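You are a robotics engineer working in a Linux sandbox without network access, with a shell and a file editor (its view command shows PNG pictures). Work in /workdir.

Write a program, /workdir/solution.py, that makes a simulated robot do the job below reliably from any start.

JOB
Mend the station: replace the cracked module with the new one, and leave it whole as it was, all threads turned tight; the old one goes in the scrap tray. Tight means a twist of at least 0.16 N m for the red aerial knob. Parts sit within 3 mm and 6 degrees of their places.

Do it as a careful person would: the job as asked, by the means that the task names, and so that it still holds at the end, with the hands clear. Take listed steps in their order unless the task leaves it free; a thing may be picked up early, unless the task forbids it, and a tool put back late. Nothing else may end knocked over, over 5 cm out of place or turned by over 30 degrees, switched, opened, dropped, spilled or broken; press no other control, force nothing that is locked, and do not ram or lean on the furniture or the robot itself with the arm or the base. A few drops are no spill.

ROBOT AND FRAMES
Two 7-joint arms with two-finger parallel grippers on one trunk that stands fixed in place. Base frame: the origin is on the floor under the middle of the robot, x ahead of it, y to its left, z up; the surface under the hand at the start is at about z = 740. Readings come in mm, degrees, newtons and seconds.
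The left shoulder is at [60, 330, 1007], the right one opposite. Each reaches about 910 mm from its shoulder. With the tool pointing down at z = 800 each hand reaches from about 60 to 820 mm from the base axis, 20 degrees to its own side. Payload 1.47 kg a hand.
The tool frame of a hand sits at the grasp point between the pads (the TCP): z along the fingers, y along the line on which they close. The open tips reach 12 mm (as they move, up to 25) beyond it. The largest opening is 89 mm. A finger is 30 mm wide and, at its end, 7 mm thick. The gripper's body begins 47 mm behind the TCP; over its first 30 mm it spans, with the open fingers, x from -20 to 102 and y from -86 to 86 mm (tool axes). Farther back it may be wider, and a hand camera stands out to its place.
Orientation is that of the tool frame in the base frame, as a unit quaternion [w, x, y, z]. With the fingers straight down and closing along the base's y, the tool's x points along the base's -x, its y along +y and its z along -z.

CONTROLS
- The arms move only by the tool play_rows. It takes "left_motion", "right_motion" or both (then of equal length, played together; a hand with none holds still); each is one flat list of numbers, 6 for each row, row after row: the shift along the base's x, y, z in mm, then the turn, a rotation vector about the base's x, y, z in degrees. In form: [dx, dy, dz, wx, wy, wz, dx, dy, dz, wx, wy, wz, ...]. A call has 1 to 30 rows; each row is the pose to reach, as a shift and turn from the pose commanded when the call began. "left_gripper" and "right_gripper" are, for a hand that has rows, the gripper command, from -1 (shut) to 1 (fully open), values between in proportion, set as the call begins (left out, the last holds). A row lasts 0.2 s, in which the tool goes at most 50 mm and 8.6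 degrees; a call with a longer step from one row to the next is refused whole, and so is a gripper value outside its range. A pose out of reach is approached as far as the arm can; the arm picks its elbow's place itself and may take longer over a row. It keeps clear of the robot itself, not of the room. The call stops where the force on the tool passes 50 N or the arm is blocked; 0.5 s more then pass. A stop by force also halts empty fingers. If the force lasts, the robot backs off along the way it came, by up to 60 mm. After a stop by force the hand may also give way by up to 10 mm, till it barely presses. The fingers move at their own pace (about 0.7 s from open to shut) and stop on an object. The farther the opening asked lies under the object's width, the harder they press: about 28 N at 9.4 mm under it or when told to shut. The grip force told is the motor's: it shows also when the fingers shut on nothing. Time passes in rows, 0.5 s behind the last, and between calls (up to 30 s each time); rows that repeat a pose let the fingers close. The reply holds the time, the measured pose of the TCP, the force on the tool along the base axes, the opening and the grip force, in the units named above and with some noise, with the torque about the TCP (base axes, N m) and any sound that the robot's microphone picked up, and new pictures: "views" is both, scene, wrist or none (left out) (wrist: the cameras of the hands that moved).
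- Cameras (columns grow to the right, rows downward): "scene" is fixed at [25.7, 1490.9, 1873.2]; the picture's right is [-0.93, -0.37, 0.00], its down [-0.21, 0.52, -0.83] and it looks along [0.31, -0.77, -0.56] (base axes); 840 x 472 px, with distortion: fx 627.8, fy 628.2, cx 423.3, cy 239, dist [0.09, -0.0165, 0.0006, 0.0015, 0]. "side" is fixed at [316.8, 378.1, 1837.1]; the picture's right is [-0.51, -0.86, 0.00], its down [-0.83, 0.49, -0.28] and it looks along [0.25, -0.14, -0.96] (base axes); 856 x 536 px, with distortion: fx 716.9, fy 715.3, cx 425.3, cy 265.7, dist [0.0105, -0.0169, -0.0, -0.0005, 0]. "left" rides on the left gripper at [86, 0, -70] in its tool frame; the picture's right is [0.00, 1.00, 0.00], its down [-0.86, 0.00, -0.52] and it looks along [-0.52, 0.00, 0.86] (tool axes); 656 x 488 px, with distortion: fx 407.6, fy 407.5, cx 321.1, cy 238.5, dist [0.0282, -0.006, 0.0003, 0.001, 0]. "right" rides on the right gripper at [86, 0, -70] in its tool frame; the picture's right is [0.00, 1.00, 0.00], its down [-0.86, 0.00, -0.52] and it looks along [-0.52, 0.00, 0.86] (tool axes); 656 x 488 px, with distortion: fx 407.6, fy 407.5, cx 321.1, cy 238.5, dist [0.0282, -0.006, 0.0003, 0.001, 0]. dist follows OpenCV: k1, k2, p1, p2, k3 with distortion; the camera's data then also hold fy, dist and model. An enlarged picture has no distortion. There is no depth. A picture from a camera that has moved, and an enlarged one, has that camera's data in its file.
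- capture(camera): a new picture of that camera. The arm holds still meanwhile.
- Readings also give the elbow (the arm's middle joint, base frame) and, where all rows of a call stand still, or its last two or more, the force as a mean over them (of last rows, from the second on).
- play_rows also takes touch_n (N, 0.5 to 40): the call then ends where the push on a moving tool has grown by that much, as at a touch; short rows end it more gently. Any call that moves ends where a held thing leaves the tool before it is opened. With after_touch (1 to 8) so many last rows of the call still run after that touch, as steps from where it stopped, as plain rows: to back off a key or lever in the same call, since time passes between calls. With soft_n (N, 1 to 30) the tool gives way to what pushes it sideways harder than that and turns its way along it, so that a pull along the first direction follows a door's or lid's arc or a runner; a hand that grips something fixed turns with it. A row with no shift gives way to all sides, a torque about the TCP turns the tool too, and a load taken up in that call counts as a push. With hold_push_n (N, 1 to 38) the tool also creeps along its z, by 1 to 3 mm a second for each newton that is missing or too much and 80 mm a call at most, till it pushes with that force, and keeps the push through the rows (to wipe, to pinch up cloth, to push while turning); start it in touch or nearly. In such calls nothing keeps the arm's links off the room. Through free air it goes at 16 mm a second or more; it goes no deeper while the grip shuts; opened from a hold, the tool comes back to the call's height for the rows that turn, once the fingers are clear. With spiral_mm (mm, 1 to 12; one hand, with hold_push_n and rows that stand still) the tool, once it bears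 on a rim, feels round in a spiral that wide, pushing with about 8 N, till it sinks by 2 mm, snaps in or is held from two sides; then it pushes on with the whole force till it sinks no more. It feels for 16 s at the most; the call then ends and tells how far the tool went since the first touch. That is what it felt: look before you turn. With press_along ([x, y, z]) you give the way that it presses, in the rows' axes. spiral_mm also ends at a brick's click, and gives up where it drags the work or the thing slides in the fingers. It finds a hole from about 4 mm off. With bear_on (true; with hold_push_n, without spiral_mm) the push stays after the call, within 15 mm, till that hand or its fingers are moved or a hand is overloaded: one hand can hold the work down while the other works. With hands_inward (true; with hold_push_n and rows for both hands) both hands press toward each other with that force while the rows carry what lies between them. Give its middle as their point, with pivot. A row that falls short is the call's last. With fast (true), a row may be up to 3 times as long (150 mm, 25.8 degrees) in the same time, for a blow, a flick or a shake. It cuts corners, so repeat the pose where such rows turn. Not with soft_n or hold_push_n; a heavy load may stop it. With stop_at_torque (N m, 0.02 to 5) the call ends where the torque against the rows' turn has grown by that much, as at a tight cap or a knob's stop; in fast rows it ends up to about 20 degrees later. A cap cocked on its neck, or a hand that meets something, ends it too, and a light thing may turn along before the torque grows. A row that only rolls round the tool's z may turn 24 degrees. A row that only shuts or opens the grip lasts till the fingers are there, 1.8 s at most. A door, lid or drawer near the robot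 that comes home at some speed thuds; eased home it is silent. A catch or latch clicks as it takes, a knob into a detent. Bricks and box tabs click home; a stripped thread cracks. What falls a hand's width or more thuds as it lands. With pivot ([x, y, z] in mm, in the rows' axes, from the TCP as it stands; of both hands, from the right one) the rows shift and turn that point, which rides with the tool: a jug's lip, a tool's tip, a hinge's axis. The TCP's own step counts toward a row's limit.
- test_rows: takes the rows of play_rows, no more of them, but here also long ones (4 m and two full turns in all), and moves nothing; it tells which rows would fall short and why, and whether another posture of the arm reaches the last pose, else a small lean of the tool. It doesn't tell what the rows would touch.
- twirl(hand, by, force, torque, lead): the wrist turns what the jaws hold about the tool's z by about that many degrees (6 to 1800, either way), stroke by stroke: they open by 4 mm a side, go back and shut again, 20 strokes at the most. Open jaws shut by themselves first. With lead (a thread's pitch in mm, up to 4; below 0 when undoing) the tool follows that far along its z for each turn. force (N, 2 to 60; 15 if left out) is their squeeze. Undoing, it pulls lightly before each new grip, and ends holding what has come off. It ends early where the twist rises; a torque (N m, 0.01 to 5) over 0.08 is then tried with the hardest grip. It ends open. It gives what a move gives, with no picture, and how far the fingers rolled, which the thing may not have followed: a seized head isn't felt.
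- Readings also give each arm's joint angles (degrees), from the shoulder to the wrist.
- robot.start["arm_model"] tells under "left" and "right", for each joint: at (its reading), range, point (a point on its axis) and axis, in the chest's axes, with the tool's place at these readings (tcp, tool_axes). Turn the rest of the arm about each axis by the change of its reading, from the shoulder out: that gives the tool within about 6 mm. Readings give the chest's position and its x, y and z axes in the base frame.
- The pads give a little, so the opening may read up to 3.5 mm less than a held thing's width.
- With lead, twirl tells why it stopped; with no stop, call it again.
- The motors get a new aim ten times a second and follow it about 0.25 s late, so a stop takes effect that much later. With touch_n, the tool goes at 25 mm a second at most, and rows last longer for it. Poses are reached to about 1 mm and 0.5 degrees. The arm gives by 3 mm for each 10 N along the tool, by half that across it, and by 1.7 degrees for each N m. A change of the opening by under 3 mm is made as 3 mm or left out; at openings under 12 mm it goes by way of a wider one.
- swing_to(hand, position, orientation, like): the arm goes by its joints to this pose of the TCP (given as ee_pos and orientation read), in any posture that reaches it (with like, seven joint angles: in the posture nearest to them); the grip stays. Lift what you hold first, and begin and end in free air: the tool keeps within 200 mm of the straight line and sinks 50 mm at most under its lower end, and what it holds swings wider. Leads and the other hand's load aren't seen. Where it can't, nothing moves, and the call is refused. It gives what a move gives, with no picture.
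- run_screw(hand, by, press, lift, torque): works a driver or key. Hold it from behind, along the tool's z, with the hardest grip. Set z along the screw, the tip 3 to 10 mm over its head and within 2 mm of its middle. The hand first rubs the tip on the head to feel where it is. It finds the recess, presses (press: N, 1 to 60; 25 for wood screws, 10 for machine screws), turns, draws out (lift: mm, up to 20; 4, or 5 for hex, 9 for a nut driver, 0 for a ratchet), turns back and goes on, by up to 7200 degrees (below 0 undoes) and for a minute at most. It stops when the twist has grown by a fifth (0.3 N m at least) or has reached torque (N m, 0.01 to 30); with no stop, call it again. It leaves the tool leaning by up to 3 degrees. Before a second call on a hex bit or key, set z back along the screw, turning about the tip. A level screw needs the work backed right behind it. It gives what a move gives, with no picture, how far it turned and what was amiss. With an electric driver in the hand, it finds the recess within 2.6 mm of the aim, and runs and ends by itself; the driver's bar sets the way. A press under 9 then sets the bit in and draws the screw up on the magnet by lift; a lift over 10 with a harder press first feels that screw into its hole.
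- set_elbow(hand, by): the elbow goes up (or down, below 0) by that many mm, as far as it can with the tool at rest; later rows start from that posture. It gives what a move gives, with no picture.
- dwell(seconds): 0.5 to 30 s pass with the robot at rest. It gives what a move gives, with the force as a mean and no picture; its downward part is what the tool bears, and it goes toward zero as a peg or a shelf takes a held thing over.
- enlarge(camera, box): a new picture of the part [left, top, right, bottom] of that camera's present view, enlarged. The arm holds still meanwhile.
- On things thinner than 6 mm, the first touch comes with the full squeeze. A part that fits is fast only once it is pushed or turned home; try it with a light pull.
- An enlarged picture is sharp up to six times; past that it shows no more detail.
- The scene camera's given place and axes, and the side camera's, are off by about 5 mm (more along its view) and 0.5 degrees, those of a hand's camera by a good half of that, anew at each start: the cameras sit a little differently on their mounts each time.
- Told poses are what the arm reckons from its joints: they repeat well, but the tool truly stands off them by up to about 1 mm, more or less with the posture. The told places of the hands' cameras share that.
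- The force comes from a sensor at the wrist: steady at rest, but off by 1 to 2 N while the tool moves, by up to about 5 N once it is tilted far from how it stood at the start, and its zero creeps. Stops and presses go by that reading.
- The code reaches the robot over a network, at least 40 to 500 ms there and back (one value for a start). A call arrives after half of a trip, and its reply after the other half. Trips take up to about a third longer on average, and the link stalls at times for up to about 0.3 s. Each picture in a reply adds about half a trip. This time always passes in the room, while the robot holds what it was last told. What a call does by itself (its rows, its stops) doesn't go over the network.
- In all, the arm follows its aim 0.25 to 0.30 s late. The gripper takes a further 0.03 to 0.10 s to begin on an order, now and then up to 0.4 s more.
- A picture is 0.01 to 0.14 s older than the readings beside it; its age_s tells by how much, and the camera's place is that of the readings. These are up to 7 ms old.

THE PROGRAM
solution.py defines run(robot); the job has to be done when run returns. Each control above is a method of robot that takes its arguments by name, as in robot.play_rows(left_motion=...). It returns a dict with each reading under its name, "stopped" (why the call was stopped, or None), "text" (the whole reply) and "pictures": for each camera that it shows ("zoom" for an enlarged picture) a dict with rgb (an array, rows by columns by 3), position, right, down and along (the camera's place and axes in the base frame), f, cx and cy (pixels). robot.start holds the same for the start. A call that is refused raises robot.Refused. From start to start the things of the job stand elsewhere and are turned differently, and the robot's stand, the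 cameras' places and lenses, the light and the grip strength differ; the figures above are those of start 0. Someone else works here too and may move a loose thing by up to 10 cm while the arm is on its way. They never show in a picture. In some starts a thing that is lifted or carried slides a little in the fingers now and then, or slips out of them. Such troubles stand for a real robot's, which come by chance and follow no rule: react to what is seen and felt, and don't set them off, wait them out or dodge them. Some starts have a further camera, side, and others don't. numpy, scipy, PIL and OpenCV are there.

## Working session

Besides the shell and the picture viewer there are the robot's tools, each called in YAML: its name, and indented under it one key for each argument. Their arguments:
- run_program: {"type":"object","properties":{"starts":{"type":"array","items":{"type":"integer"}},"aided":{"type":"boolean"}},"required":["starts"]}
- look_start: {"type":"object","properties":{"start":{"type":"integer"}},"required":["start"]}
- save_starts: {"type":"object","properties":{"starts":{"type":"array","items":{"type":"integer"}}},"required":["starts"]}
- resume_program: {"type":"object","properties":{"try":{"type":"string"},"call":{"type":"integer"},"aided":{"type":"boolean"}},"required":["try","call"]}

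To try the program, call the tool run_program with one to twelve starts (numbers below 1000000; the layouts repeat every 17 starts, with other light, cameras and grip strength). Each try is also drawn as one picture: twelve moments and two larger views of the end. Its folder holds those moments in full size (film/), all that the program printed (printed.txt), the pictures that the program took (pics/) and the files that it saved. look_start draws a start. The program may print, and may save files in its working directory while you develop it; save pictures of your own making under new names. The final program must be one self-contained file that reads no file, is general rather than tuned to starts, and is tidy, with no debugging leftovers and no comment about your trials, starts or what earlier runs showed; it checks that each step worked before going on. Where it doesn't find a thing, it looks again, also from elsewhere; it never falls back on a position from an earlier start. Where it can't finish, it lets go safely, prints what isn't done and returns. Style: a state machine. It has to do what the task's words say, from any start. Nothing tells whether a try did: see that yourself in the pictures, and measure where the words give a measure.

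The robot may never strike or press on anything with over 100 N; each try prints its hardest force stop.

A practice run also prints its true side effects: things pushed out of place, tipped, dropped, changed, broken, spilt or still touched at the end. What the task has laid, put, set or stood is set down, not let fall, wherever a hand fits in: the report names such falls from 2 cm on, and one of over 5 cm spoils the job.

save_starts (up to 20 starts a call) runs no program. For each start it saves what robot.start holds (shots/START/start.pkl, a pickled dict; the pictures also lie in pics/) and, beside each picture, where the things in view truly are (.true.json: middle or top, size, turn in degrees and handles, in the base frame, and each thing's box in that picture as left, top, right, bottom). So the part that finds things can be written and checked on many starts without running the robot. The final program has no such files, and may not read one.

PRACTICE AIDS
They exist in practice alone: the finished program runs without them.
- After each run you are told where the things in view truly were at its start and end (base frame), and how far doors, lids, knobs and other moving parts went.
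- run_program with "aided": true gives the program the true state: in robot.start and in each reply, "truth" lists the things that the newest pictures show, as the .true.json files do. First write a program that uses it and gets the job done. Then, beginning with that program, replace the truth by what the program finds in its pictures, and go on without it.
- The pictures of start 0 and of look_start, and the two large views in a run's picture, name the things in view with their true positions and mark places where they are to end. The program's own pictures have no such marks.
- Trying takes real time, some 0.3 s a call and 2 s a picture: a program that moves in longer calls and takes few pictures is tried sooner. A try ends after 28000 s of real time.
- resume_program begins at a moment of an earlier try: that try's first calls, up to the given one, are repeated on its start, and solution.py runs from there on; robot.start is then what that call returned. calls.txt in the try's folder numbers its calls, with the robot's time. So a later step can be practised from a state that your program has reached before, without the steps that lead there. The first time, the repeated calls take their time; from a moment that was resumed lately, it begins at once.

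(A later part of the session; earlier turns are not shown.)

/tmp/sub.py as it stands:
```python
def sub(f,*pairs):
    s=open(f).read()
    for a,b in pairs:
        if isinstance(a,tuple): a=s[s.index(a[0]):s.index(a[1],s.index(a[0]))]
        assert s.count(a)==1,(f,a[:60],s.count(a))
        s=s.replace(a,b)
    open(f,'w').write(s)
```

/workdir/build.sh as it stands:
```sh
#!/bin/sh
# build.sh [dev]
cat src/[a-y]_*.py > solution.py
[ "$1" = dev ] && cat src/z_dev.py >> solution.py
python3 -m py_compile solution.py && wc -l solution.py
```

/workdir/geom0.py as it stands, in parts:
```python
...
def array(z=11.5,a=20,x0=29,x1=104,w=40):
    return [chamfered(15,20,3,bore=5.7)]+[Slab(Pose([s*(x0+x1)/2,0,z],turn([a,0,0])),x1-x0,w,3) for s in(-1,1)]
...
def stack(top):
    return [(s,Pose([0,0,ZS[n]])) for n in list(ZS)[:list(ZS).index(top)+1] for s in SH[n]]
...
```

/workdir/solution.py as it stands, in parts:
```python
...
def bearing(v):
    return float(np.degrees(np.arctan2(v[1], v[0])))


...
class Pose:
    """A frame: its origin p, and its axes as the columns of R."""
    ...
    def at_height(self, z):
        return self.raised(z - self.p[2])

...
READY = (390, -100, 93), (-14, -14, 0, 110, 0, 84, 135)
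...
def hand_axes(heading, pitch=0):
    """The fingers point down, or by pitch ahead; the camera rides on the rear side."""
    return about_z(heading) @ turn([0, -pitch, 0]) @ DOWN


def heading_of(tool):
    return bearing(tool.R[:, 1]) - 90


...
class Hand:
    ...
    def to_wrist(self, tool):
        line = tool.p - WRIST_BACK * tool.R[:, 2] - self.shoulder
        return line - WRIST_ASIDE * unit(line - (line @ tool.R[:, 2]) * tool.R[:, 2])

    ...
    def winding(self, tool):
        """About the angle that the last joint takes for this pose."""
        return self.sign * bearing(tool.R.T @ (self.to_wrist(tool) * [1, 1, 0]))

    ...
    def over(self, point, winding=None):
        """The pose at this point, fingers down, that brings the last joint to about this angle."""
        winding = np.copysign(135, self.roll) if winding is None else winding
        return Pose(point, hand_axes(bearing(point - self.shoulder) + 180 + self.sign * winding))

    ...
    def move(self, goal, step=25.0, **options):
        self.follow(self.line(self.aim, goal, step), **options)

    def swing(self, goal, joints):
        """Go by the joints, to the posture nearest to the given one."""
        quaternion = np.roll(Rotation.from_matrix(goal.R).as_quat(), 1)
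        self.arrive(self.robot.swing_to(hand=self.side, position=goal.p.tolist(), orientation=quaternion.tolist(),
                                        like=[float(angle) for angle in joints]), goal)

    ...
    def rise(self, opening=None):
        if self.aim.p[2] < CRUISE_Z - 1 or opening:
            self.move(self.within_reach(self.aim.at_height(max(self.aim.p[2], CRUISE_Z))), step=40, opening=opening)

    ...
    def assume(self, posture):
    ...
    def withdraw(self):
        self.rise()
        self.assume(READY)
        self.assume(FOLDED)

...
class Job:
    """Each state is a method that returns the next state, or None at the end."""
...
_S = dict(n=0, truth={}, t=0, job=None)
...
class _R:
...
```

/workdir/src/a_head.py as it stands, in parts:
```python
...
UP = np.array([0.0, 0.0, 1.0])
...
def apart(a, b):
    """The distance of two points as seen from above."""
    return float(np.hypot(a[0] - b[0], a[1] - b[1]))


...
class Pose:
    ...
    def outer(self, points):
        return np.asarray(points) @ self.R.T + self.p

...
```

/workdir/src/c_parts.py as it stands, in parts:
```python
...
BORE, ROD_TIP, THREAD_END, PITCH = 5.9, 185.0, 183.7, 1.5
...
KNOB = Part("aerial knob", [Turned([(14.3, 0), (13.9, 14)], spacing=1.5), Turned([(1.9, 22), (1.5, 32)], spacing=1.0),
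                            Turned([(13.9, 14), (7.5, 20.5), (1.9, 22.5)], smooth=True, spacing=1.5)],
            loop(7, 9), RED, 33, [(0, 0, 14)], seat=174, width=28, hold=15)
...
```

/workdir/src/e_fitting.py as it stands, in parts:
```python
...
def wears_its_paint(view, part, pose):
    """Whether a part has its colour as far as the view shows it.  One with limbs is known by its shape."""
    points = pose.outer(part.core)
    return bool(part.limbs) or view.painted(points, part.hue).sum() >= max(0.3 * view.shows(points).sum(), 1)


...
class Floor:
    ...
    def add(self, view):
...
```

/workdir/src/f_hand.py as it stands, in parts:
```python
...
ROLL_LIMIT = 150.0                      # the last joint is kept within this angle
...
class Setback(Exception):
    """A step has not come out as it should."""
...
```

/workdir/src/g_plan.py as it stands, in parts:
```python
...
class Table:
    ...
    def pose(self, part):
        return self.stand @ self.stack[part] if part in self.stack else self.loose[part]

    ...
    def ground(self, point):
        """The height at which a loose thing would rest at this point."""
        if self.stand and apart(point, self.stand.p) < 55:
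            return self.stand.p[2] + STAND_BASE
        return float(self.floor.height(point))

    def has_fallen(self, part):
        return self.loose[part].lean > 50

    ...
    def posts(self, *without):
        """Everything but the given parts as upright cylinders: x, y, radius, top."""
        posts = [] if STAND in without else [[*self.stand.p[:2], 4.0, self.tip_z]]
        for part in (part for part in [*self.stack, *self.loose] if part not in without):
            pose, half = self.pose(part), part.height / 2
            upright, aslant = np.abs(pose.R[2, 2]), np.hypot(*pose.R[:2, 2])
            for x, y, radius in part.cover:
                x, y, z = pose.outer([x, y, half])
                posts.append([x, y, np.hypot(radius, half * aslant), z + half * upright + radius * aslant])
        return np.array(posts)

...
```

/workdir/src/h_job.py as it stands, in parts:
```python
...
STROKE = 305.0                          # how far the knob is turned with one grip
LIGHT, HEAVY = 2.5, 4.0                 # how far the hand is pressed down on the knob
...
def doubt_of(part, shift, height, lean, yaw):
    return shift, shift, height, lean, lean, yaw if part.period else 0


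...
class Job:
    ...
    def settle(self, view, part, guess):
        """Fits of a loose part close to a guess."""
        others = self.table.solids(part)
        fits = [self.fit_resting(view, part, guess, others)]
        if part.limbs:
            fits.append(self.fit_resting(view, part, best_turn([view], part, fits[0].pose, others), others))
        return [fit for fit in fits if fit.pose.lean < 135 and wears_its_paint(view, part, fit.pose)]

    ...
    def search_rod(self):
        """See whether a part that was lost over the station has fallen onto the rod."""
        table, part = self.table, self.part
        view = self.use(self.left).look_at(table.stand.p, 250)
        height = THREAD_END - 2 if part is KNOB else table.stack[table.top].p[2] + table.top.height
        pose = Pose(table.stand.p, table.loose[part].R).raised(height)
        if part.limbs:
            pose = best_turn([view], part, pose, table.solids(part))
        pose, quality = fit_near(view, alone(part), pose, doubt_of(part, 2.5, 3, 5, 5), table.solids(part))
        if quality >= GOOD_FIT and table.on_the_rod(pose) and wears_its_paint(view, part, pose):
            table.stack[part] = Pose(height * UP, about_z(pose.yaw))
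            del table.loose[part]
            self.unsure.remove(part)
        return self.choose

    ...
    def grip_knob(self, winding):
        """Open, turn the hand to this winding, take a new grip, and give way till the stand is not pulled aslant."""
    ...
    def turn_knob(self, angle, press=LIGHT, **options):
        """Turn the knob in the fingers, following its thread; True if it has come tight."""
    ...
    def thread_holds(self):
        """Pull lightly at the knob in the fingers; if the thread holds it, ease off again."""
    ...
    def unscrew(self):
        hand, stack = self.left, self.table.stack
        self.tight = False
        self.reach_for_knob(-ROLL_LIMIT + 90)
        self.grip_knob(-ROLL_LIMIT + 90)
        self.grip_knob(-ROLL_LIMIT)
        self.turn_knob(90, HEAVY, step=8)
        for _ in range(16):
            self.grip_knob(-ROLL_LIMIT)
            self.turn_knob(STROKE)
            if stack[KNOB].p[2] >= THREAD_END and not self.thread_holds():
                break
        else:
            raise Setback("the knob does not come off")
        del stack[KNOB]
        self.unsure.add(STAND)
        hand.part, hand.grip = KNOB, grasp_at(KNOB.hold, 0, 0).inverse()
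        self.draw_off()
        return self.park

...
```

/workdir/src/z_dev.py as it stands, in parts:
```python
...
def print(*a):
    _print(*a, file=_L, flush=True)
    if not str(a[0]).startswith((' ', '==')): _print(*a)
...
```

```bash
cd /workdir && sed -n 298,404p src/h_job.py; cat x_drop.py; cat x_knob4.py; cat /tmp/sub.py
```

```text
        if quality >= GOOD_FIT:
            hand.grip = hand.pose.inverse() @ pose
        return quality >= GOOD_FIT

    # Taking things up

    def still_there(self, part):
        """Look again at a loose part; False if it has moved by more than a little."""
        expected, pose = self.table.loose[part], self.recognise(self.hand.look(), part, self.table.loose[part])
        if not pose:
            self.unsure.add(part)
            raise Setback(f"the {part.name} is not where it was")
        self.table.loose[part] = pose
        return apart(pose.p, expected.p) < 12 and np.linalg.norm(turn_vector(pose.R @ expected.R.T)) < 15

    def reach_for(self, part, grasp):
        """Put the open fingers round a part; False if it turns out to be somewhere else."""
        hand, table = self.hand, self.table
        goal = table.pose(part) @ grasp
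        hover = max(goal.p[2] + HOVER, table.tip_z + 35 if part in table.stack else 0)
        hand.travel(goal.at_height(hover), opening=WIDE)
        if part in table.stack:
            self.check_station(hand.look())
        elif not self.still_there(part):
            return False
        goal = table.pose(part) @ grasp
        hand.move(hand.within_reach(goal.raised(part.height + 15)), opening=part.width + 20)
        if hand.feel(goal, force=3, step=5):
            raise Setback(f"the fingers have met something on the way to the {part.name}")
        if part in table.loose and not self.still_there(part):
            return False
        if apart((table.pose(part) @ grasp).p, goal.p) > 2.5:
            hand.feel(Pose((table.pose(part) @ grasp).p, goal.R).at_height(goal.p[2]), force=3)
        return True

    def take(self, part):
        """Grip the part between the fingers and lift it clear."""
        hand, table = self.hand, self.table
        hand.squeeze(part)
        hand.part, hand.grip = part, hand.pose.inverse() @ table.pose(part)
        hand.grip.p[1] -= hand.grip.outer(part.hold * UP)[1]
        if part is self.stray:
            self.stray = None
        if table.loose.pop(part, None):
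            hand.move(hand.within_reach(hand.aim.raised(HOVER)), step=15)
        else:
            del table.stack[part]
            self.draw_off()

    def draw_off(self):
        hand = self.hand
        if not hand.slide(hand.pose.p[2] + self.table.tip_z + CLEAR - hand.load.p[2]):
            raise Setback(f"the {hand.part.name} does not come off the rod")

    def take_off(self):
        hand, part = self.use(self.left), self.part
        plans = [([], self.park)]
        if part is CRACKED:
            plans.insert(0, ([self.in_tray()], self.scrap))
        elif list(self.table.stack) == MENDED[:len(self.table.stack)] and not self.table.sits_right(part):
            plans.insert(0, ([self.on_rod(part)], self.thread_on))
        for aims, next_state in plans:
            grasp = best_grasp(self.table, hand, part, grasps_of(part, part.pitch), self.here(part), *aims)
            if grasp:
                return self.pick_up(grasp, next_state)
        raise Setback(f"the {part.name} is out of reach")

    def fetch_for_tray(self):
        for hand in (self.left, self.right):
            grasp = best_grasp(self.table, hand, CRACKED, grasps_of(CRACKED, 0), self.here(CRACKED), self.in_tray())
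            if grasp and not self.table.has_fallen(CRACKED):
                self.use(hand)
                return self.pick_up(grasp, self.scrap)
        return self.fetch_to_move

    def fetch_for_rod(self):
        part = self.part
        grasp = best_grasp(self.table, self.left, part, grasps_of(part, part.pitch), self.here(part), self.on_rod(part))
        if not grasp or self.table.has_fallen(part):
            return self.fetch_to_move
        self.use(self.left)
        return self.pick_up(grasp, self.thread_on)

    def fetch_to_move(self):
        """Take a part up as best a hand can, to set it down where it can be taken as it is needed."""
        table, part = self.table, self.part
        pose, ways = table.pose(part), [(grasps_of(part, 0), self.park)]
        if table.has_fallen(part):
            ways = [(lying_grasps(part, pose, table.ground(pose.p), pitch), next_state)
                    for pitch, next_state in ((90 + TIPPED_PITCH, self.stand_up), (0, self.lay_down))]
        for higher, (grasps, next_state), hand in product((0, 7), ways, (self.left, self.right)):
            grasp = best_grasp(table, hand, part, [low.shifted(higher * pose.R[2]) for low in grasps], self.here(part))
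            if grasp:
                self.use(hand)
                return self.pick_up(grasp, next_state)
        if RING not in table.stack or apart(pose.p, table.stand.p) > 220:
            raise Setback(f"no hand can get at the {part.name}")
        self.stray, self.part = part, table.top
        return self.take_off

    def pick_up(self, grasp, next_state):
        if not self.reach_for(self.part, grasp):
            return self.choose
        self.take(self.part)
        return next_state

    # Setting things down

import os as _os, random as _rnd
_PLAN = {}
def _plan(robot):
    rng = _rnd.Random(int(robot.start['pictures']['left']['rgb'].astype(int).sum()))
    opts = [(p, 0, k) for p in (KNOB, ARRAY, CREW, RING, CRACKED) for k in ('mid', 'here')] + [(p, 1, k) for p in (KNOB, ARRAY, CREW, RING, NEW) for k in ('here', 'high')] + [(p, 1, 'tumble') for p in (KNOB, CREW, NEW)] * 3 + [(CRACKED, 0, 'away')] * 2
    opts = [o for o in opts if o[:3] != (KNOB, 0, 'mid')]
    rng.shuffle(opts); opts = [rng.choice([(KNOB, 1, 'here'), (KNOB, 1, 'high'), (KNOB, 1, 'tumble'), (KNOB, 1, 'tumble'), (KNOB, 0, 'here'), (KNOB, 0, 'away')])] + opts
    for p, n, k in opts:
        if len(_PLAN) < 2 and all(q[0] is not p for q in _PLAN): _PLAN[p, n] = k
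    print('PLAN', [(p.name, n, k) for (p, n), k in _PLAN.items()])
def _lose(h, k):
    print('DROP', h.part.name, k, h.load.p.astype(int))
    h.set_opening(min(89, h.opening + 14)); h.send([h.aim] * 3); h.set_opening(0)
_do = Job.draw_off
def _do2(self):
    h = self.hand; k = _PLAN.get((h.part, 0))
    if k == 'mid':
        del _PLAN[h.part, 0]; h.slide(h.pose.p[2] + 25)
        h.set_opening(min(89, h.opening + 14)); h.slide(h.pose.p[2] + 20); print('DROP mid', h.part.name); h.set_opening(0)
    _do(self)
    if k == 'here': del _PLAN[h.part, 0]; _lose(h, k)
    if k == 'away':
        del _PLAN[h.part, 0]; h.rise(); h.move(h.aim.shifted([-170, 0, 0])); h.move(h.aim.raised(-130)); _tumble(h); _lose(h, k)
Job.draw_off = _do2
def _tumble(h):
    ang = 55 if abs(h.aim.R[2, 2]) > 0.9 else -55
    h.move(Pose(h.aim.p + [0, 0, 20], h.aim.R @ turn([0, -ang, 0])))
_tk = Job.take
def _tk2(self, part):
    loose = part in self.table.loose; _tk(self, part); h = self.hand
    k = _PLAN.pop((part, 1), None) if loose else None
    if k == 'high': h.rise()
    if k == 'tumble': _tumble(h)
    if k: _lose(h, k)
Job.take = _tk2
_run0 = run
def run(robot):
    _plan(robot); _run0(robot)

def tell(what):
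    T={t['name']:t for t in J.robot.r.capture(camera='scene')['truth'] if 'centre' in t}
    print('     >>',what,' '.join(f"{n.split()[-1]} {T[n]['centre']} y{T[n]['yaw']:.0f}" for n in ('station stand','red aerial knob') if n in T),'T',J.left.twist)
def run(robot):
    global J
    J=Job(_R(robot)); t=J.table; h=J.left
    t.stand=Pose([615.3,272.4,748]); t.stack[KNOB]=Pose((THREAD_END-2)*UP); J.part=KNOB; J.unsure=set(); J.check_station=lambda v:0
    J.reach_for_knob(-60); J.grip_knob(-60); J.grip_knob(30); tell('gripped')
    tell(f'holds {J.thread_holds()}')
    J.turn_knob(-150); tell('in 150')
    tell(f'holds {J.thread_holds()}')
    for i in range(3):
        J.grip_knob(-150); s=J.turn_knob(305,stop_at_torque=0.15); tell(f'out {s}')
        k=J.thread_holds(); tell(f'holds {k}')
        if not k: break
def sub(f,*pairs):
    s=open(f).read()
    for a,b in pairs:
        if isinstance(a,tuple): a=s[s.index(a[0]):s.index(a[1],s.index(a[0]))]
        assert s.count(a)==1,(f,a[:60],s.count(a))
        s=s.replace(a,b)
    open(f,'w').write(s)
```

```bash
cd /workdir && cat src/a_head.py src/c_parts.py src/z_dev.py; cat summ.py
```

```text
"""Mend the model space station: swap the cracked module for the new one.

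The parts are threaded on the rod of a stand and clamped by the red aerial knob.  The left hand
unscrews the knob, lifts the parts off and parks them, scraps the cracked module, threads the new
one and the parked parts back on, and screws the knob tight.  The right hand helps where the left
one cannot reach.  Things are found by fitting their outlines to the pictures of the hand cameras.
All lengths are in mm, angles in degrees, forces in N.
"""
from collections import namedtuple
from dataclasses import dataclass, replace
from itertools import product

import cv2
import numpy as np
from scipy.optimize import least_squares
from scipy.spatial.transform import Rotation

UP = np.array([0.0, 0.0, 1.0])
TABLE_Z, BOARD_Z = 740.0, 748.0


# ----------------------------------------------------------------------------- geometry

def turn(vector):
    """The rotation matrix of a rotation vector."""
    return Rotation.from_rotvec(np.asarray(vector, float), degrees=True).as_matrix()


def turn_vector(matrix):
    return Rotation.from_matrix(matrix).as_rotvec(degrees=True)


def about_z(angle):
    return turn(angle * UP)


def unit(v):
    return v / np.maximum(np.linalg.norm(v, axis=-1, keepdims=True), 1e-9)


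def wrap(angle, period=360.0):
    return (angle + period / 2) % period - period / 2


def bearing(v):
    return float(np.degrees(np.arctan2(v[1], v[0])))


def apart(a, b):
    """The distance of two points as seen from above."""
    return float(np.hypot(a[0] - b[0], a[1] - b[1]))


def leaning_to(axis):
    """The shortest rotation that takes the vertical to this axis."""
    side = np.cross(UP, axis)
    return turn(unit(side) * np.degrees(np.arctan2(np.linalg.norm(side), axis[2])))


class Pose:
    """A frame: its origin p, and its axes as the columns of R."""

    def __init__(self, p, R=None):
        self.p = np.array(p, float)
        self.R = np.eye(3) if R is None else np.array(R, float)

    def __matmul__(self, other):
        return Pose(self.outer(other.p), self.R @ other.R)

    def inverse(self):
        return Pose(-self.R.T @ self.p, self.R.T)

    def outer(self, points):
        return np.asarray(points) @ self.R.T + self.p

    def inner(self, points):
        return (np.asarray(points) - self.p) @ self.R

    def shifted(self, shift):
        return Pose(self.p + shift, self.R)

    def raised(self, height):
        return self.shifted(height * UP)

    def at_height(self, z):
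        return self.raised(z - self.p[2])

    def turned(self, angle):
        return Pose(self.p, about_z(angle) @ self.R)

    @property
    def yaw(self):
        return bearing(self.R[:, 0])

    @property
    def lean(self):
        return float(np.degrees(np.arccos(np.clip(self.R[2, 2], -1, 1))))


ORIGIN = Pose([0, 0, 0])


# ----------------------------------------------------------------------------- the things of the job
# Each has its own frame: the origin in the middle of its foot, z up.

@dataclass(eq=False)
class Part:
    name: str
    shapes: list
    core: np.ndarray        # points inside it, where a picture must show its paint
    hue: float              # of that paint; None for white and grey
    height: float
    cover: list             # circles that cover it as seen from above: x, y, radius
    period: float = 0       # the turn after which it looks the same again; 0 for a round part
    seat: float = 0         # the height of its foot over the foot of the stand
    width: float = 0        # where it is gripped
    hold: float = 0         # the height at which the pads take it
    jaws: tuple = tuple(range(0, 360, 10))    # the headings at which the fingers fit
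    pitch: float = 0        # the lean of the hand that keeps its palm off the rod
    limbs: tuple = ()       # further shapes, which show how it is turned


def loop(radius, z, count=8):
    return np.array([about_z(angle) @ [radius, 0, z] for angle in np.arange(count) * 360 / count])


def spoke(angle):
    return Turned([(3.5, 10), (3.5, 70)], smooth=True, frame=Pose([0, 0, 9], about_z(angle) @ turn([0, 90, 0])))


def wing(side):
    """The boom, the panel and the cells within its frame."""
    return [Slab([side * 22, 0, 7], 16, 6, 6, spacing=2.0), Slab([side * 66.5, 0, 5.5], 75, 40, 3),
            Slab([side * 66.5, 0, 5.5], 73, 37.4, 0)]


def module(name, hue):
    shape = chamfered(23, 40, 3, lines=(7.65, 10.3, 29.5, 32.1), bore=BORE)
    return Part(name, [shape], loop(13, 22), hue, 40, [(0, 0, 23)], seat=58, width=46, hold=26, pitch=35)


BORE, ROD_TIP, THREAD_END, PITCH = 5.9, 185.0, 183.7, 1.5
RED, ORANGE, YELLOW, WOOD, BLUE = -7, -33, -70, -76, 107

STAND = Part("stand", [Turned([(60, 0), (60, 12), (59, 13)], spacing=5), Turned([(12, 14), (9, 36)]),
                       Turned([(3.8, 36), (3.8, 182.5), (2.9, ROD_TIP)])],
             loop(45, 7), None, 13, [(0, 0, 60)])
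ENGINE = Part("engine", [chamfered(20, 22, 3, bore=BORE)], loop(10, 11), None, 22, [(0, 0, 20)], seat=36)
CRACKED, NEW = module("cracked module", YELLOW), module("new module", None)
RING = Part("habitat ring", [chamfered(16, 30, 3, bore=BORE), Torus(72, 9, 9, (18, 54))], loop(70, 9, 16), None, 30,
            [(0, 0, 81)], period=90, seat=98, width=32, hold=27, jaws=(45, 135, 225, 315), pitch=30,
            limbs=tuple(spoke(angle) for angle in range(0, 360, 90)))
CREW = Part("crew module", [chamfered(18, 26, 3, lines=(11, 15), bore=BORE)], loop(11, 19), ORANGE, 26, [(0, 0, 18)],
            seat=128, width=36, hold=15.5)
ARRAY = Part("solar array", [chamfered(15, 20, 3, bore=BORE)],
             np.array([[x, y, 5] for x in (-90, -71, -43, 43, 71, 90) for y in (-5, 5)]), BLUE, 20,
             [(x, 0, 26) for x in (-86, -55, -20, 20, 55, 86)],
             period=180, seat=154, width=30, hold=15, jaws=(15, 165, 195, 345), limbs=(*wing(-1), *wing(1)))
KNOB = Part("aerial knob", [Turned([(14.3, 0), (13.9, 14)], spacing=1.5), Turned([(1.9, 22), (1.5, 32)], spacing=1.0),
                            Turned([(13.9, 14), (7.5, 20.5), (1.9, 22.5)], smooth=True, spacing=1.5)],
            loop(7, 9), RED, 33, [(0, 0, 14)], seat=174, width=28, hold=15)
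TRAY = Part("scrap tray", [Slab([0, 0, 26], 120, 100, 22, corner=10), Slab([0, 0, 1], 116, 96, 0, corner=10)],
            np.array([[x, y, 13] for x in (-45, 0, 45) for y in (-35, 0, 35)]), RED, 26,
            [(x, y, 36) for x in (-32, 0, 32) for y in (-22, 22)], period=180)
TRAY_FLOOR, STAND_BASE = 4.0, 13.0
BOARD_HALF = np.array([160.0, 400.0])

BROKEN = [STAND, ENGINE, CRACKED, RING, CREW, ARRAY, KNOB]
MENDED = [STAND, ENGINE, NEW, RING, CREW, ARRAY, KNOB]




# ======== dev only
import pickle as _pk, time as _time, traceback as _tb
np.set_printoptions(precision=2, suppress=True, linewidth=220)
_S = dict(n=0, truth={}, t=0, job=None)
_print = print; _L = open('log.txt', 'w')
def print(*a):
    _print(*a, file=_L, flush=True)
    if not str(a[0]).startswith((' ', '==')): _print(*a)
_as = Hand.swing
def _as2(self, g, j):
    try: _as(self, g, j)
    except self.robot.Refused: print('  swing refused'); raise
    finally: r = _S['reply']; print(f"  #{_S['calls']} swing {self.side[0]} @{self.pose.p.astype(int)} m{self.miss(g):.1f} J{[int(a) for a in r[self.side + '_joint angles']]} w{self.opening}", r['stopped'] or '', [l for l in r['text'].split('\n') if l.startswith(('sound', 'heard'))] or '')
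Hand.swing = _as2
_note = Hand.note
def _note2(self, reply):
    _note(self, reply); _S['t'] = reply['t']; _tr(reply)
def _tr(reply):
    for t in reply.get('truth', []) if isinstance(reply.get('truth'), list) else []:
        if 'centre' in t: _S['truth'][t['name']] = t
Hand.note = _note2
_send = Hand.send
def _send2(self, poses, opening=None, **o):
    try:
        return _send(self, poses, opening, **o)
    finally:
        r = _S['reply']; e = [l[60:190] if 'out of reach' in l else l[:110] for l in r['text'].split('\n') if not l.startswith(('left_', 'right_', 'chest', 't:', 'left joints', 'right joints', 'stopped', 'truth'))]
        f = lambda v: ' '.join(f'{x:.1f}' for x in v); st = r['stopped'] or ''
        print(f"  #{_S['calls']} {self.side[0]}{len(poses)} {' '.join(f'{k[:5]}{v}' for k, v in o.items())} @{f(self.pose.p)} e {f(self.pose.p - poses[-1].p)} h{wrap(heading_of(self.pose)):.0f} J{[int(a) for a in r[self.side + '_joint angles']]} s{self.slack(self.pose):.0f} w{self.opening} P {f(self.push)} T{self.twist} {'TOUCH' if 'changed by as much' in st else st[:110]} {e or ''}")
Hand.send = _send2
_vi = Hand.view_in
def _vi2(self, reply):
    _tr(reply); v = _vi(self, reply); _S['n'] += 1; v.n = _S['n']
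    _pk.dump(dict(pic=reply['pictures'][self.side], p=self.pose.p, R=self.pose.R, w=self.opening, mount=(self.mount.p, self.mount.R), truth=dict(_S['truth'])), open(f"v{v.n}.pkl", 'wb'))
    ch = []
    for k, t in _S['truth'].items():
        now = np.r_[t['centre'], t['yaw'], t.get('tilt') or 0]; old = _S.setdefault('old', {}).get(k)
        if old is None or np.abs(now - old).max() > 1.5:
            _S['old'][k] = now
            if old is not None: ch.append(f"{k.split()[-2][:5]} {k.split()[-1][:5]} {now.astype(int).tolist()}")
    print(f"  view {v.n} (call {_S['calls']}) {'; '.join(ch)}")
    return v
Hand.view_in = _vi2
_fn = fit_near
_TN = {'stand': 'station stand', 'aerial knob': 'red aerial knob'}
def fit_near(view, body, guess, doubt, others=(), axes=np.eye(3)):
    f = _fn(view, body, guess, doubt, others, axes); part = body[0][0]
    t = _S['truth'].get(_TN.get(part.name, part.name)); err = ''; F = lambda v: ' '.join(f'{x:.1f}' for x in v)
    if t:
        c = f.pose.outer((92.5 if part is STAND else 13.25 if part is RING else part.height / 2) * UP)
        err = f"| T {F(c - t['centre'])} y{wrap(f.pose.yaw - t['yaw'], part.period or 360):.1f} l{t.get('tilt')}"
    print(f"    fit v{view.n} {part.name.split()[0]}{len(body)} q{f.quality:.2f} p{paint_share(view, body, f.pose)[0]:.1f} @{F(f.pose.p)} y{f.pose.yaw:.1f} l{f.pose.lean:.1f} mv {F((f.pose.p - guess.p) @ axes)} r {F(turn_vector(f.pose.R @ guess.R.T) @ axes)} {err}")
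    return f
_cal = calibrate
def calibrate(s, body, mount):
    m, p = _cal(s, body, mount); print('  CAL', m.p, turn_vector(m.R), p.p); return m, p
for _n in ('survey choose find_part measure_station take_off fetch_for_tray fetch_for_rod fetch_to_move park scrap thread_on check_seat unscrew start_thread screw_on turn_home tighten inspect recover give_up retire search_rod stand_up lay_down').split():
    if hasattr(Job, _n):
        def _w(f):
            def g(self):
                if f.__name__ != 'choose': print(f"== {f.__name__} {self.part.name if self.part else ''} t={_S['t']:.0f} call {_S['calls']}")
                return f(self)
            g.__name__ = f.__name__; return g
        setattr(Job, _n, _w(getattr(Job, _n)))
class _R:
    def __init__(s, r): s.r = r; s.start = r.start; s.Refused = r.Refused; _S['calls'] = 0
    def __getattr__(s, k):
        def f(**a):
            r = getattr(s.r, k)(**a); _S['calls'] += 1; _S['reply'] = r; return r
        return f
def run(robot):
    t = _time.time()
    try: Job(_R(robot)).run()
    except SystemExit: print('ABORT')
    except Exception: print(_tb.format_exc())
    print('END robot time', _S['t'], 'real', _time.time() - t, 'calls', _S['calls'])
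import sys,glob,re
# brief summary of a batch: python3 summ.py NNN
for d in sorted(glob.glob(f'runs/{sys.argv[1]}_*'),key=lambda d:int(d.split('start')[1])):
    L=open(d+'/log.txt').read().split('\n'); out=[]
    for l in L:
        m=re.match(r'== (\w+) ?(\w*).* t=(\d+) call (\d+)',l)
        if m: out.append(f"{m[1][:9]}{':'+m[2][:2] if m[1] in ('find_part','take_off','fetch_for_rod','fetch_to_move') else ''}")
        elif l.startswith(('Setback','Not done','The knob has','Trace')): out.append('['+l[:90]+']')
    s=' '.join(out)
    for a,b in (('take_off','off'),('fetch_for','get'),('thread_on check_sea','on'),('measure_s','meas'),('find_part','find'),('start_thr turn_home tighten','screw')): s=s.replace(a,b)
    print(d[5:],'refused',sum('swing refused' in l for l in L),s[:900])
```

```bash
cd /workdir && grep -n -E "swing r|Setback|^==" runs/044_start213/log.txt | cut -c1-190 | sed -n 20,70p; cat runs/044_start213/printed.txt | cut -c1-200 | head -30
```

```text
256:== recover new module t=448 call 180
259:== find_part new module t=452 call 182
294:== fetch_for_rod new module t=503 call 194
295:== fetch_to_move new module t=503 call 194
299:Setback in fetch_to_move: the left arm was stopped in row 6 (left hand): the force on the tool passed its limit at 58 N (the readings are from after the stop); the commanded pose is now 
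300:== recover new module t=516 call 197
302:== find_part new module t=518 call 198
321:== fetch_for_rod new module t=525 call 202
322:== fetch_to_move new module t=525 call 202
326:Setback in fetch_to_move: the left arm was stopped in row 6 (left hand): the force on the tool passed its limit at 50 N (the readings are from after the stop); the commanded pose is now 
327:== recover new module t=544 call 205
329:== find_part new module t=546 call 206
348:== fetch_for_rod new module t=554 call 210
349:== fetch_to_move new module t=554 call 210
350:Setback in fetch_to_move: no hand can get at the new module
351:== recover new module t=554 call 210
353:== find_part new module t=575 call 211
395:  swing refused
398:  swing refused
401:  swing refused
404:  swing refused
408:Setback in find_part: the left arm falls short of its aim
409:== recover new module t=658 call 229
410:== find_part new module t=658 call 229
427:== fetch_for_rod new module t=684 call 237
428:== fetch_to_move new module t=684 call 237
432:Setback in fetch_to_move: the left arm was stopped in row 6 (left hand): the force on the tool passed its limit at 50 N (the readings are from after the stop); the commanded pose is now 
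433:== recover new module t=695 call 240
435:== find_part new module t=697 call 241
454:== fetch_for_rod new module t=703 call 245
455:== fetch_to_move new module t=703 call 245
456:Setback in fetch_to_move: no hand can get at the new module
457:== recover new module t=703 call 245
459:== find_part new module t=721 call 246
478:== fetch_for_rod new module t=728 call 250
479:== fetch_to_move new module t=728 call 250
480:Setback in fetch_to_move: no hand can get at the new module
481:== recover new module t=728 call 250
483:== find_part new module t=750 call 251
548:  #274 swing r @[ 450 -230 1100] m0.9 J[17, -14, -2, 109, 0, 84, -134] w88.8  
550:  #276 swing r @[ 321 -266 1054] m0.9 J[15, -42, 0, 138, 0, 83, -134] w88.8  
555:== fetch_for_rod new module t=872 call 278
556:== fetch_to_move new module t=872 call 278
558:  #280 swing r @[ 300 -265 1049] m28.6 J[25, -49, 1, 144, -12, 83, -118] w88.8 stopped (right hand): the arm was blocked (forearm on something outside); the commanded pose is now the mea
559:Setback in fetch_to_move: the right arm was stopped (right hand): the arm was blocked (forearm on something outside); the commanded pose is now the measured one
560:== recover new module t=878 call 280
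562:== find_part new module t=879 call 281
564:  #283 swing r @[ 319 -270 1054] m0.5 J[12, -42, 0, 138, 0, 84, 44] w88.8  
569:== fetch_for_rod new module t=886 call 285
570:== fetch_to_move new module t=886 call 285
572:  #287 swing r @[ 300 -264 1049] m106.8 J[26, -50, 2, 144, -13, 83, -26] w88.8 stopped (right hand): the arm was blocked (forearm on something outside); the commanded pose is now the mea
PLAN [('aerial knob', 1, 'high'), ('new module', 1, 'here')]
DROP new module here [490  61 795]
Setback in fetch_for_rod: the new module has slipped out of the fingers
Setback in fetch_to_move: the left arm was stopped in row 6 (left hand): the force on the tool passed its limit at 58 N (the readings are from after the stop); the commanded pose is now the measured o
Setback in fetch_to_move: the left arm was stopped in row 6 (left hand): the force on the tool passed its limit at 50 N (the readings are from after the stop); the commanded pose is now the measured o
Setback in fetch_to_move: no hand can get at the new module
Setback in find_part: the left arm falls short of its aim
Setback in fetch_to_move: the left arm was stopped in row 6 (left hand): the force on the tool passed its limit at 50 N (the readings are from after the stop); the commanded pose is now the measured o
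Setback in fetch_to_move: no hand can get at the new module
Setback in fetch_to_move: no hand can get at the new module
Setback in fetch_to_move: the right arm was stopped (right hand): the arm was blocked (forearm on something outside); the commanded pose is now the measured one
Setback in fetch_to_move: the right arm was stopped (right hand): the arm was blocked (forearm on something outside); the commanded pose is now the measured one
Setback in fetch_to_move: the right arm was stopped (right hand): the arm was blocked (forearm on something outside); the commanded pose is now the measured one
Setback in fetch_to_move: the right arm was stopped (right hand): the arm was blocked (forearm on something outside); the commanded pose is now the measured one
Setback in fetch_to_move: the right arm was stopped (right hand): the arm was blocked (forearm on something outside); the commanded pose is now the measured one
Setback in fetch_to_move: the right arm was stopped (right hand): the arm was blocked (forearm on something outside); the commanded pose is now the measured one
Setback in fetch_to_move: the right arm was stopped (right hand): the arm was blocked (forearm on something outside); the commanded pose is now the measured one
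Not done: the new module is not in its place; the habitat ring is not in its place; the crew module is not in its place; the solar array is not in its place; the aerial knob is not in its place; the k
END robot time 965.1 real 1531.2149639129639 calls 326
```

```bash
cd /workdir && cat > relbow.py <<'E'
import glob,re,numpy as np
rows=[]
for f in glob.glob('runs/04[1-4]_*/log.txt')+glob.glob('runs/03*/log.txt'):
    for l in open(f):
        m=re.match(r'  #\d+ swing r @\[([^\]]*)\] m(\S+) J\[([^\]]*)\]',l)
        if m:
            p=np.array(m[1].split(),float); J=np.array(m[3].split(','),float)
            ey=-330+297*np.sin(np.radians(J[1]+10))*np.sin(np.radians(J[0]))
            rows.append((ey,*p,float(m[2]),*J,f[5:17]))
rows.sort(key=lambda r:r[0])
seen=set()
for r in rows:
    k=(round(r[1]/15),round(r[2]/15))
    if k in seen: continue
    seen.add(k); print(int(r[0]),[int(x) for x in r[1:4]],'d',int(np.hypot(r[1]-60,r[2]+330)),r[4],[int(x) for x in r[5:12]],r[12])
    if len(seen)>22: break
E
python3 relbow.py
```

```text
-485 [189, -146, 1055] d 224 0.7 [53, -51, 1, 142, 0, 88, 43] 042_start200
-413 [300, -264, 1049] d 248 106.8 [26, -50, 2, 144, -13, 83, -26] 044_start213
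-413 [172, -145, 1055] d 216 0.8 [73, -27, -2, 128, -10, 108, -18] 042_start200
-388 [387, -11, 1054] d 456 0.7 [35, -30, 11, 162, 5, -12, 2] 042_start207
-376 [344, -145, 1054] d 338 1.2 [32, -27, 0, 128, 0, 79, 44] 044_start214
-373 [341, -115, 1055] d 353 1.1 [37, -24, 0, 126, 0, 78, 49] 044_start214
-371 [349, -195, 1055] d 318 1.5 [23, -31, 0, 131, 0, 79, 46] 044_start214
-370 [321, -266, 1054] d 268 0.9 [15, -42, 0, 138, 0, 83, -134] 044_start213
-367 [364, -146, 1055] d 355 1.1 [31, -24, 0, 126, 0, 78, -119] 030_start27/
-361 [432, -146, 1054] d 415 1.0 [31, -22, -1, 128, -9, 61, -126] 044_start214
-357 [348, -78, 1055] d 382 0.5 [41, -18, 0, 121, 0, 77, -129] 044_start218
-342 [424, -187, 1055] d 391 0.3 [20, -17, 0, 119, 0, 77, -13] 044_start217
-341 [422, -190, 1055] d 388 0.4 [18, -17, 2, 120, 1, 77, -14] 044_start217
-340 [433, -180, 1054] d 402 0.7 [23, -15, -1, 118, 0, 76, -44] 044_start217
-337 [259, -320, 1250] d 199 1.0 [3, -39, 0, 101, 0, 117, -134] 042_start200
-337 [412, -130, 1054] d 404 0.9 [46, -12, 0, 118, -29, 81, -71] 042_start207
-337 [450, -230, 1099] d 402 0.5 [21, -14, -5, 110, -1, 84, -133] 042_start200
-330 [654, -303, 1055] d 594 1.0 [0, 25, 2, 69, -1, 85, -81] 042_start200
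-327 [410, -79, 1055] d 430 1.3 [35, -9, 0, 112, 0, 77, -74] 030_start24/
-324 [468, -157, 1054] d 443 0.6 [19, -7, 3, 110, 0, 76, 44] 044_start214
-323 [440, -111, 1054] d 438 0.9 [23, -7, 5, 111, 0, 76, -125] 030_start7/l
-315 [641, -298, 1055] d 581 0.5 [16, 0, -2, 121, -77, 42, 103] 042_start200
-315 [649, -270, 1055] d 592 0.6 [5, 24, 0, 70, 0, 85, 45] 042_start200
```

```bash
cd /workdir && cat > /tmp/e1.py <<'E'
exec(open('/tmp/sub.py').read())
sub('src/h_job.py',
 (("        self.grip_knob(-ROLL_LIMIT)\n        self.turn_knob(90, HEAVY, step=8)","        else:\n            raise Setback(\"the knob does not come off\")"),
  """        for angle, press, step in [(90, HEAVY, 8)] + [(STROKE, LIGHT, 23)] * 16:
            if stack[KNOB].p[2] >= THREAD_END and not self.thread_holds():
                break
            self.grip_knob(-ROLL_LIMIT)
            self.turn_knob(angle, press, step=step)
"""),
 ("height = THREAD_END - 2 if part is KNOB","height = THREAD_END if part is KNOB"),
 ("doubt_of(part, 2.5, 3, 5, 5)","doubt_of(part, 2.5, 4, 5, 5)"),
 ("if fit.pose.lean < 135 and wears_its_paint(view, part, fit.pose)]","if self.table.can_rest(part, fit.pose) and wears_its_paint(view, part, fit.pose)]"),
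)
sub('src/g_plan.py',
 ("    def has_fallen(self, part):",'''    def can_rest(self, part, pose):
        """Whether a loose part can be at this pose: neither on its head, nor in the ground, nor in the stand."""
        beside_rod = apart(pose.outer(part.height / 2 * UP), self.stand.p) > part.width / 2 + 6
        return pose.lean < 135 and pose.p[2] > self.ground(pose.p) - 7 and beside_rod

    def has_fallen(self, part):'''),
 ("[[*self.stand.p[:2], 4.0, self.tip_z]]","[[*self.stand.p[:2], 14.0, self.tip_z]]"),
)
E
python3 /tmp/e1.py; grep -n "class Floor" -A62 src/e_fitting.py src/d_vision.py | cut -d- -f3- | head -90
```

```text
src/e_fitting.py:168:class Floor:
    """A map of the table: where the board lies, and where board and table have been seen to be bare."""
    CELL, CORNER, SHAPE = 5.0, np.array([275.0, -500.0]), (130, 280)

    def __init__(self):
        xy = self.CORNER + self.CELL * np.moveaxis(np.indices(self.SHAPE), 0, -1)
        self.places = np.dstack([xy, np.full(self.SHAPE, (TABLE_Z + BOARD_Z) / 2)])
        self.votes = {hue: np.zeros(self.SHAPE, "f4") for hue in (WOOD, None)}
        self.barred = np.pad(np.zeros(np.array(self.SHAPE) - 2, bool), 1, constant_values=True)
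        self.board = self.bare = None

    def add(self, view):
        for hue, votes in self.votes.items():
            votes += view.shows(self.places) * np.where(view.painted(self.places, hue, 0.25), 2, -1)
        wood, grey = (cv2.medianBlur(np.sign(votes), 5) for votes in self.votes.values())
        self.board = self.find_board(wood)
        inset = self.inset(self.board.inner(self.places))
        bare = np.where(inset > 0, grey > 0, wood > 0) & (np.abs(inset) > self.CELL) & ~self.barred
        bare &= self.board.inner(self.places)[..., 0] < BOARD_HALF[0]
        self.bare = self.CELL * cv2.distanceTransform(bare.astype(np.uint8), cv2.DIST_L2, 5)

    @staticmethod
    def inset(points):
        """How far points, given in the board's frame, lie inside its edges."""
        return np.min(BOARD_HALF - np.abs(points[..., :2]), -1)

    def find_board(self, wood):
        """The pose of the rectangle that has wood just outside its edges and none just inside."""
        offsets, fits = self.CELL * np.moveaxis(np.mgrid[-55:56, -92:93, :1], 0, -1)[:, :, 0], []
        for angle in np.arange(-12, 12.1, 0.75):
            inset = self.inset(offsets @ about_z(angle))
            scores = cv2.filter2D(wood, -1, -np.sign(inset) * (np.abs(inset) < 25), borderType=cv2.BORDER_CONSTANT)
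            fits.append(Fit(Pose(self.places.reshape(-1, 3)[scores.argmax()], about_z(angle)), scores.max()))
        return max(fits, key=lambda fit: fit.quality).pose

    def bar(self, point, radius):
        distances = np.linalg.norm((self.places - point)[..., :2], axis=2)
        self.barred |= distances < radius
        self.bare = np.minimum(self.bare, distances - radius)

    def room(self, points):
        """How far round each point the surface is bare and level."""
        cells = np.clip(np.rint((points[..., :2] - self.CORNER) / self.CELL).astype(int), 0, np.array(self.SHAPE) - 1)
        return self.bare[cells[..., 0], cells[..., 1]]

    def height(self, points):
        return np.where(self.inset(self.board.inner(points)) > 0, BOARD_Z, TABLE_Z)

    def before_leaflet(self, points):
        """How far points are in front of the leaflet, which leans back from the board's far edge."""
        return BOARD_HALF[0] - self.board.inner(points)[..., 0] + 0.4 * (points[..., 2] - BOARD_Z)
```

```bash
cd /workdir && sed -n 259,300p runs/044_start213/log.txt | cut -c1-170 | grep -v "fit v.* q0.[0-3]" | tail -22
```

```text
== find_part new module t=452 call 182
  #183 l1  @486.1 56.6 1055.3 e 0.5 0.1 0.3 h40 J[75, 1, -28, 107, -36, 73, -81] s175 w88.3 P -0.1 0.2 -0.3 T0.01  
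  #184 swing l @[ 491   61 1055] m1.1 J[24, 5, 7, 95, 0, 78, 45] w88.3  
  #185 l5  @490.9 61.3 890.1 e -0.1 0.2 0.1 h-167 J[19, 12, 13, 115, -3, 52, 47] s198 w88.3 P -0.3 0.4 -0.3 T-0.03  
  view 27 (call 186) new modul [302, -257, 763, -125, 89]
    fit v27 new1 q0.40 p1.0 @527.8 52.6 766.8 y178.9 l91.0 mv -0.4 1.5 -1.2 r -0.0 1.0 -3.3 | T 245.7 308.5 3.5 y-56.1 l89
  #187 l5  @490.6 61.1 1054.8 e -0.4 0.0 -0.2 h-167 J[19, 5, 13, 96, -1, 78, 45] s126 w88.3 P 0.1 0.2 -0.5 T-0.03  
  #188 swing l @[ 519   19 1135] m0.7 J[33, 19, 1, 63, 0, 96, 0] w88.3  
  #189 l1  @519.8 20.1 1135.5 e -0.2 0.1 0.5 h146 J[33, 19, 1, 63, 0, 96, 0] s41 w88.3 P 0.1 0.2 -0.3 T-0.03  
  view 28 (call 190) 
  #191 l1  @519.9 20.1 1135.5 e -0.1 0.1 0.5 h146 J[33, 19, 1, 63, 0, 96, 0] s41 w88.3 P -0.1 0.0 -0.1 T-0.03  
  #192 swing l @[ 693  229 1055] m1.2 J[10, 40, -2, 44, 1, 95, 44] w88.3  
  #193 l4  @717.1 225.4 919.0 e 0.1 -0.9 1.0 h-144 J[10, 43, -2, 62, 1, 74, 44] s39 w88.3 P 0.0 0.2 0.7 T-0.04  
  view 29 (call 194) 
    fit v29 new1 q0.65 p0.9 @698.1 200.3 740.5 y-0.0 l0.3 mv -1.1 -0.9 -4.5 r 0.2 0.3 -0.0 | T 396.2 457.3 -2.5 y125.0 l89
== fetch_for_rod new module t=503 call 194
== fetch_to_move new module t=503 call 194
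  #195 l4  @693.7 229.6 1054.2 e 0.4 -0.5 -0.8 h-144 J[10, 40, -2, 44, 1, 94, 44] s11 w88.3 P -0.5 -0.2 -0.7 T-0.03  
  #196 swing l @[ 686  202 1055] m0.6 J[11, 40, 0, 45, 0, 94, 31] w88.3  
  #197 l6  @709.3 200.2 886.9 e 11.0 0.0 46.4 h-160 J[11, 38, 0, 77, -1, 59, 32] s71 w88.3 P -0.6 -0.3 -0.2 T-0.03 stopped in row 6 (left hand): the force on the tool pas
Setback in fetch_to_move: the left arm was stopped in row 6 (left hand): the force on the tool passed its limit at 58 N (the readings are from after the stop); the comman
== recover new module t=516 call 197
```

```bash
cd /workdir && sed -i 's/self.ground(pose.p) - 7 and beside_rod/self.ground(pose.p) - 11 and beside_rod/' src/g_plan.py && cat > x_elb.py <<'E'

def run(robot):
    J=Job(_R(robot)); h=J.right; J.left.withdraw(); h.assume(READY)
    def tell(w): r=_S['reply']; print('>>',w,h.pose.p.astype(int),'elbow',[int(v) for v in r['right_elbow']],[int(v) for v in r['right_joint angles']])
    def cross(goal):
        b=bearing(h.to_wrist(goal))
        h.swing(goal,[0,-20,b,120,0,70,h.winding(goal)])
    for xy,pitch,wind in (((344,-145),0,45),((300,-265),0,-135),((300,-265),30,-118),((300,-265),-30,-118),((300,-265),30,0),((250,-150),0,45),((330,-80),0,135)):
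        try:
            g=h.over(np.array([*xy,1055.]),wind); g=Pose(g.p,hand_axes(heading_of(g),pitch))
            cross(g); tell(f'{xy} {pitch} {wind} r={np.hypot(*h.to_wrist(g)[:2]):.0f} b={bearing(h.to_wrist(g)):.0f}')
            h.move(g.at_height(830),step=40); tell('   down')
            h.move(g,step=40); tell('   up')
        except (Setback,robot.Refused) as e: print('>> fail',xy,pitch,str(e)[:150]); tell('')
        try: h.rise(); h.assume(READY)
        except Exception as e: print('>> fail2',str(e)[:100])
E
./build.sh dev && cat x_elb.py >> solution.py
```

```text
1834 solution.py
```

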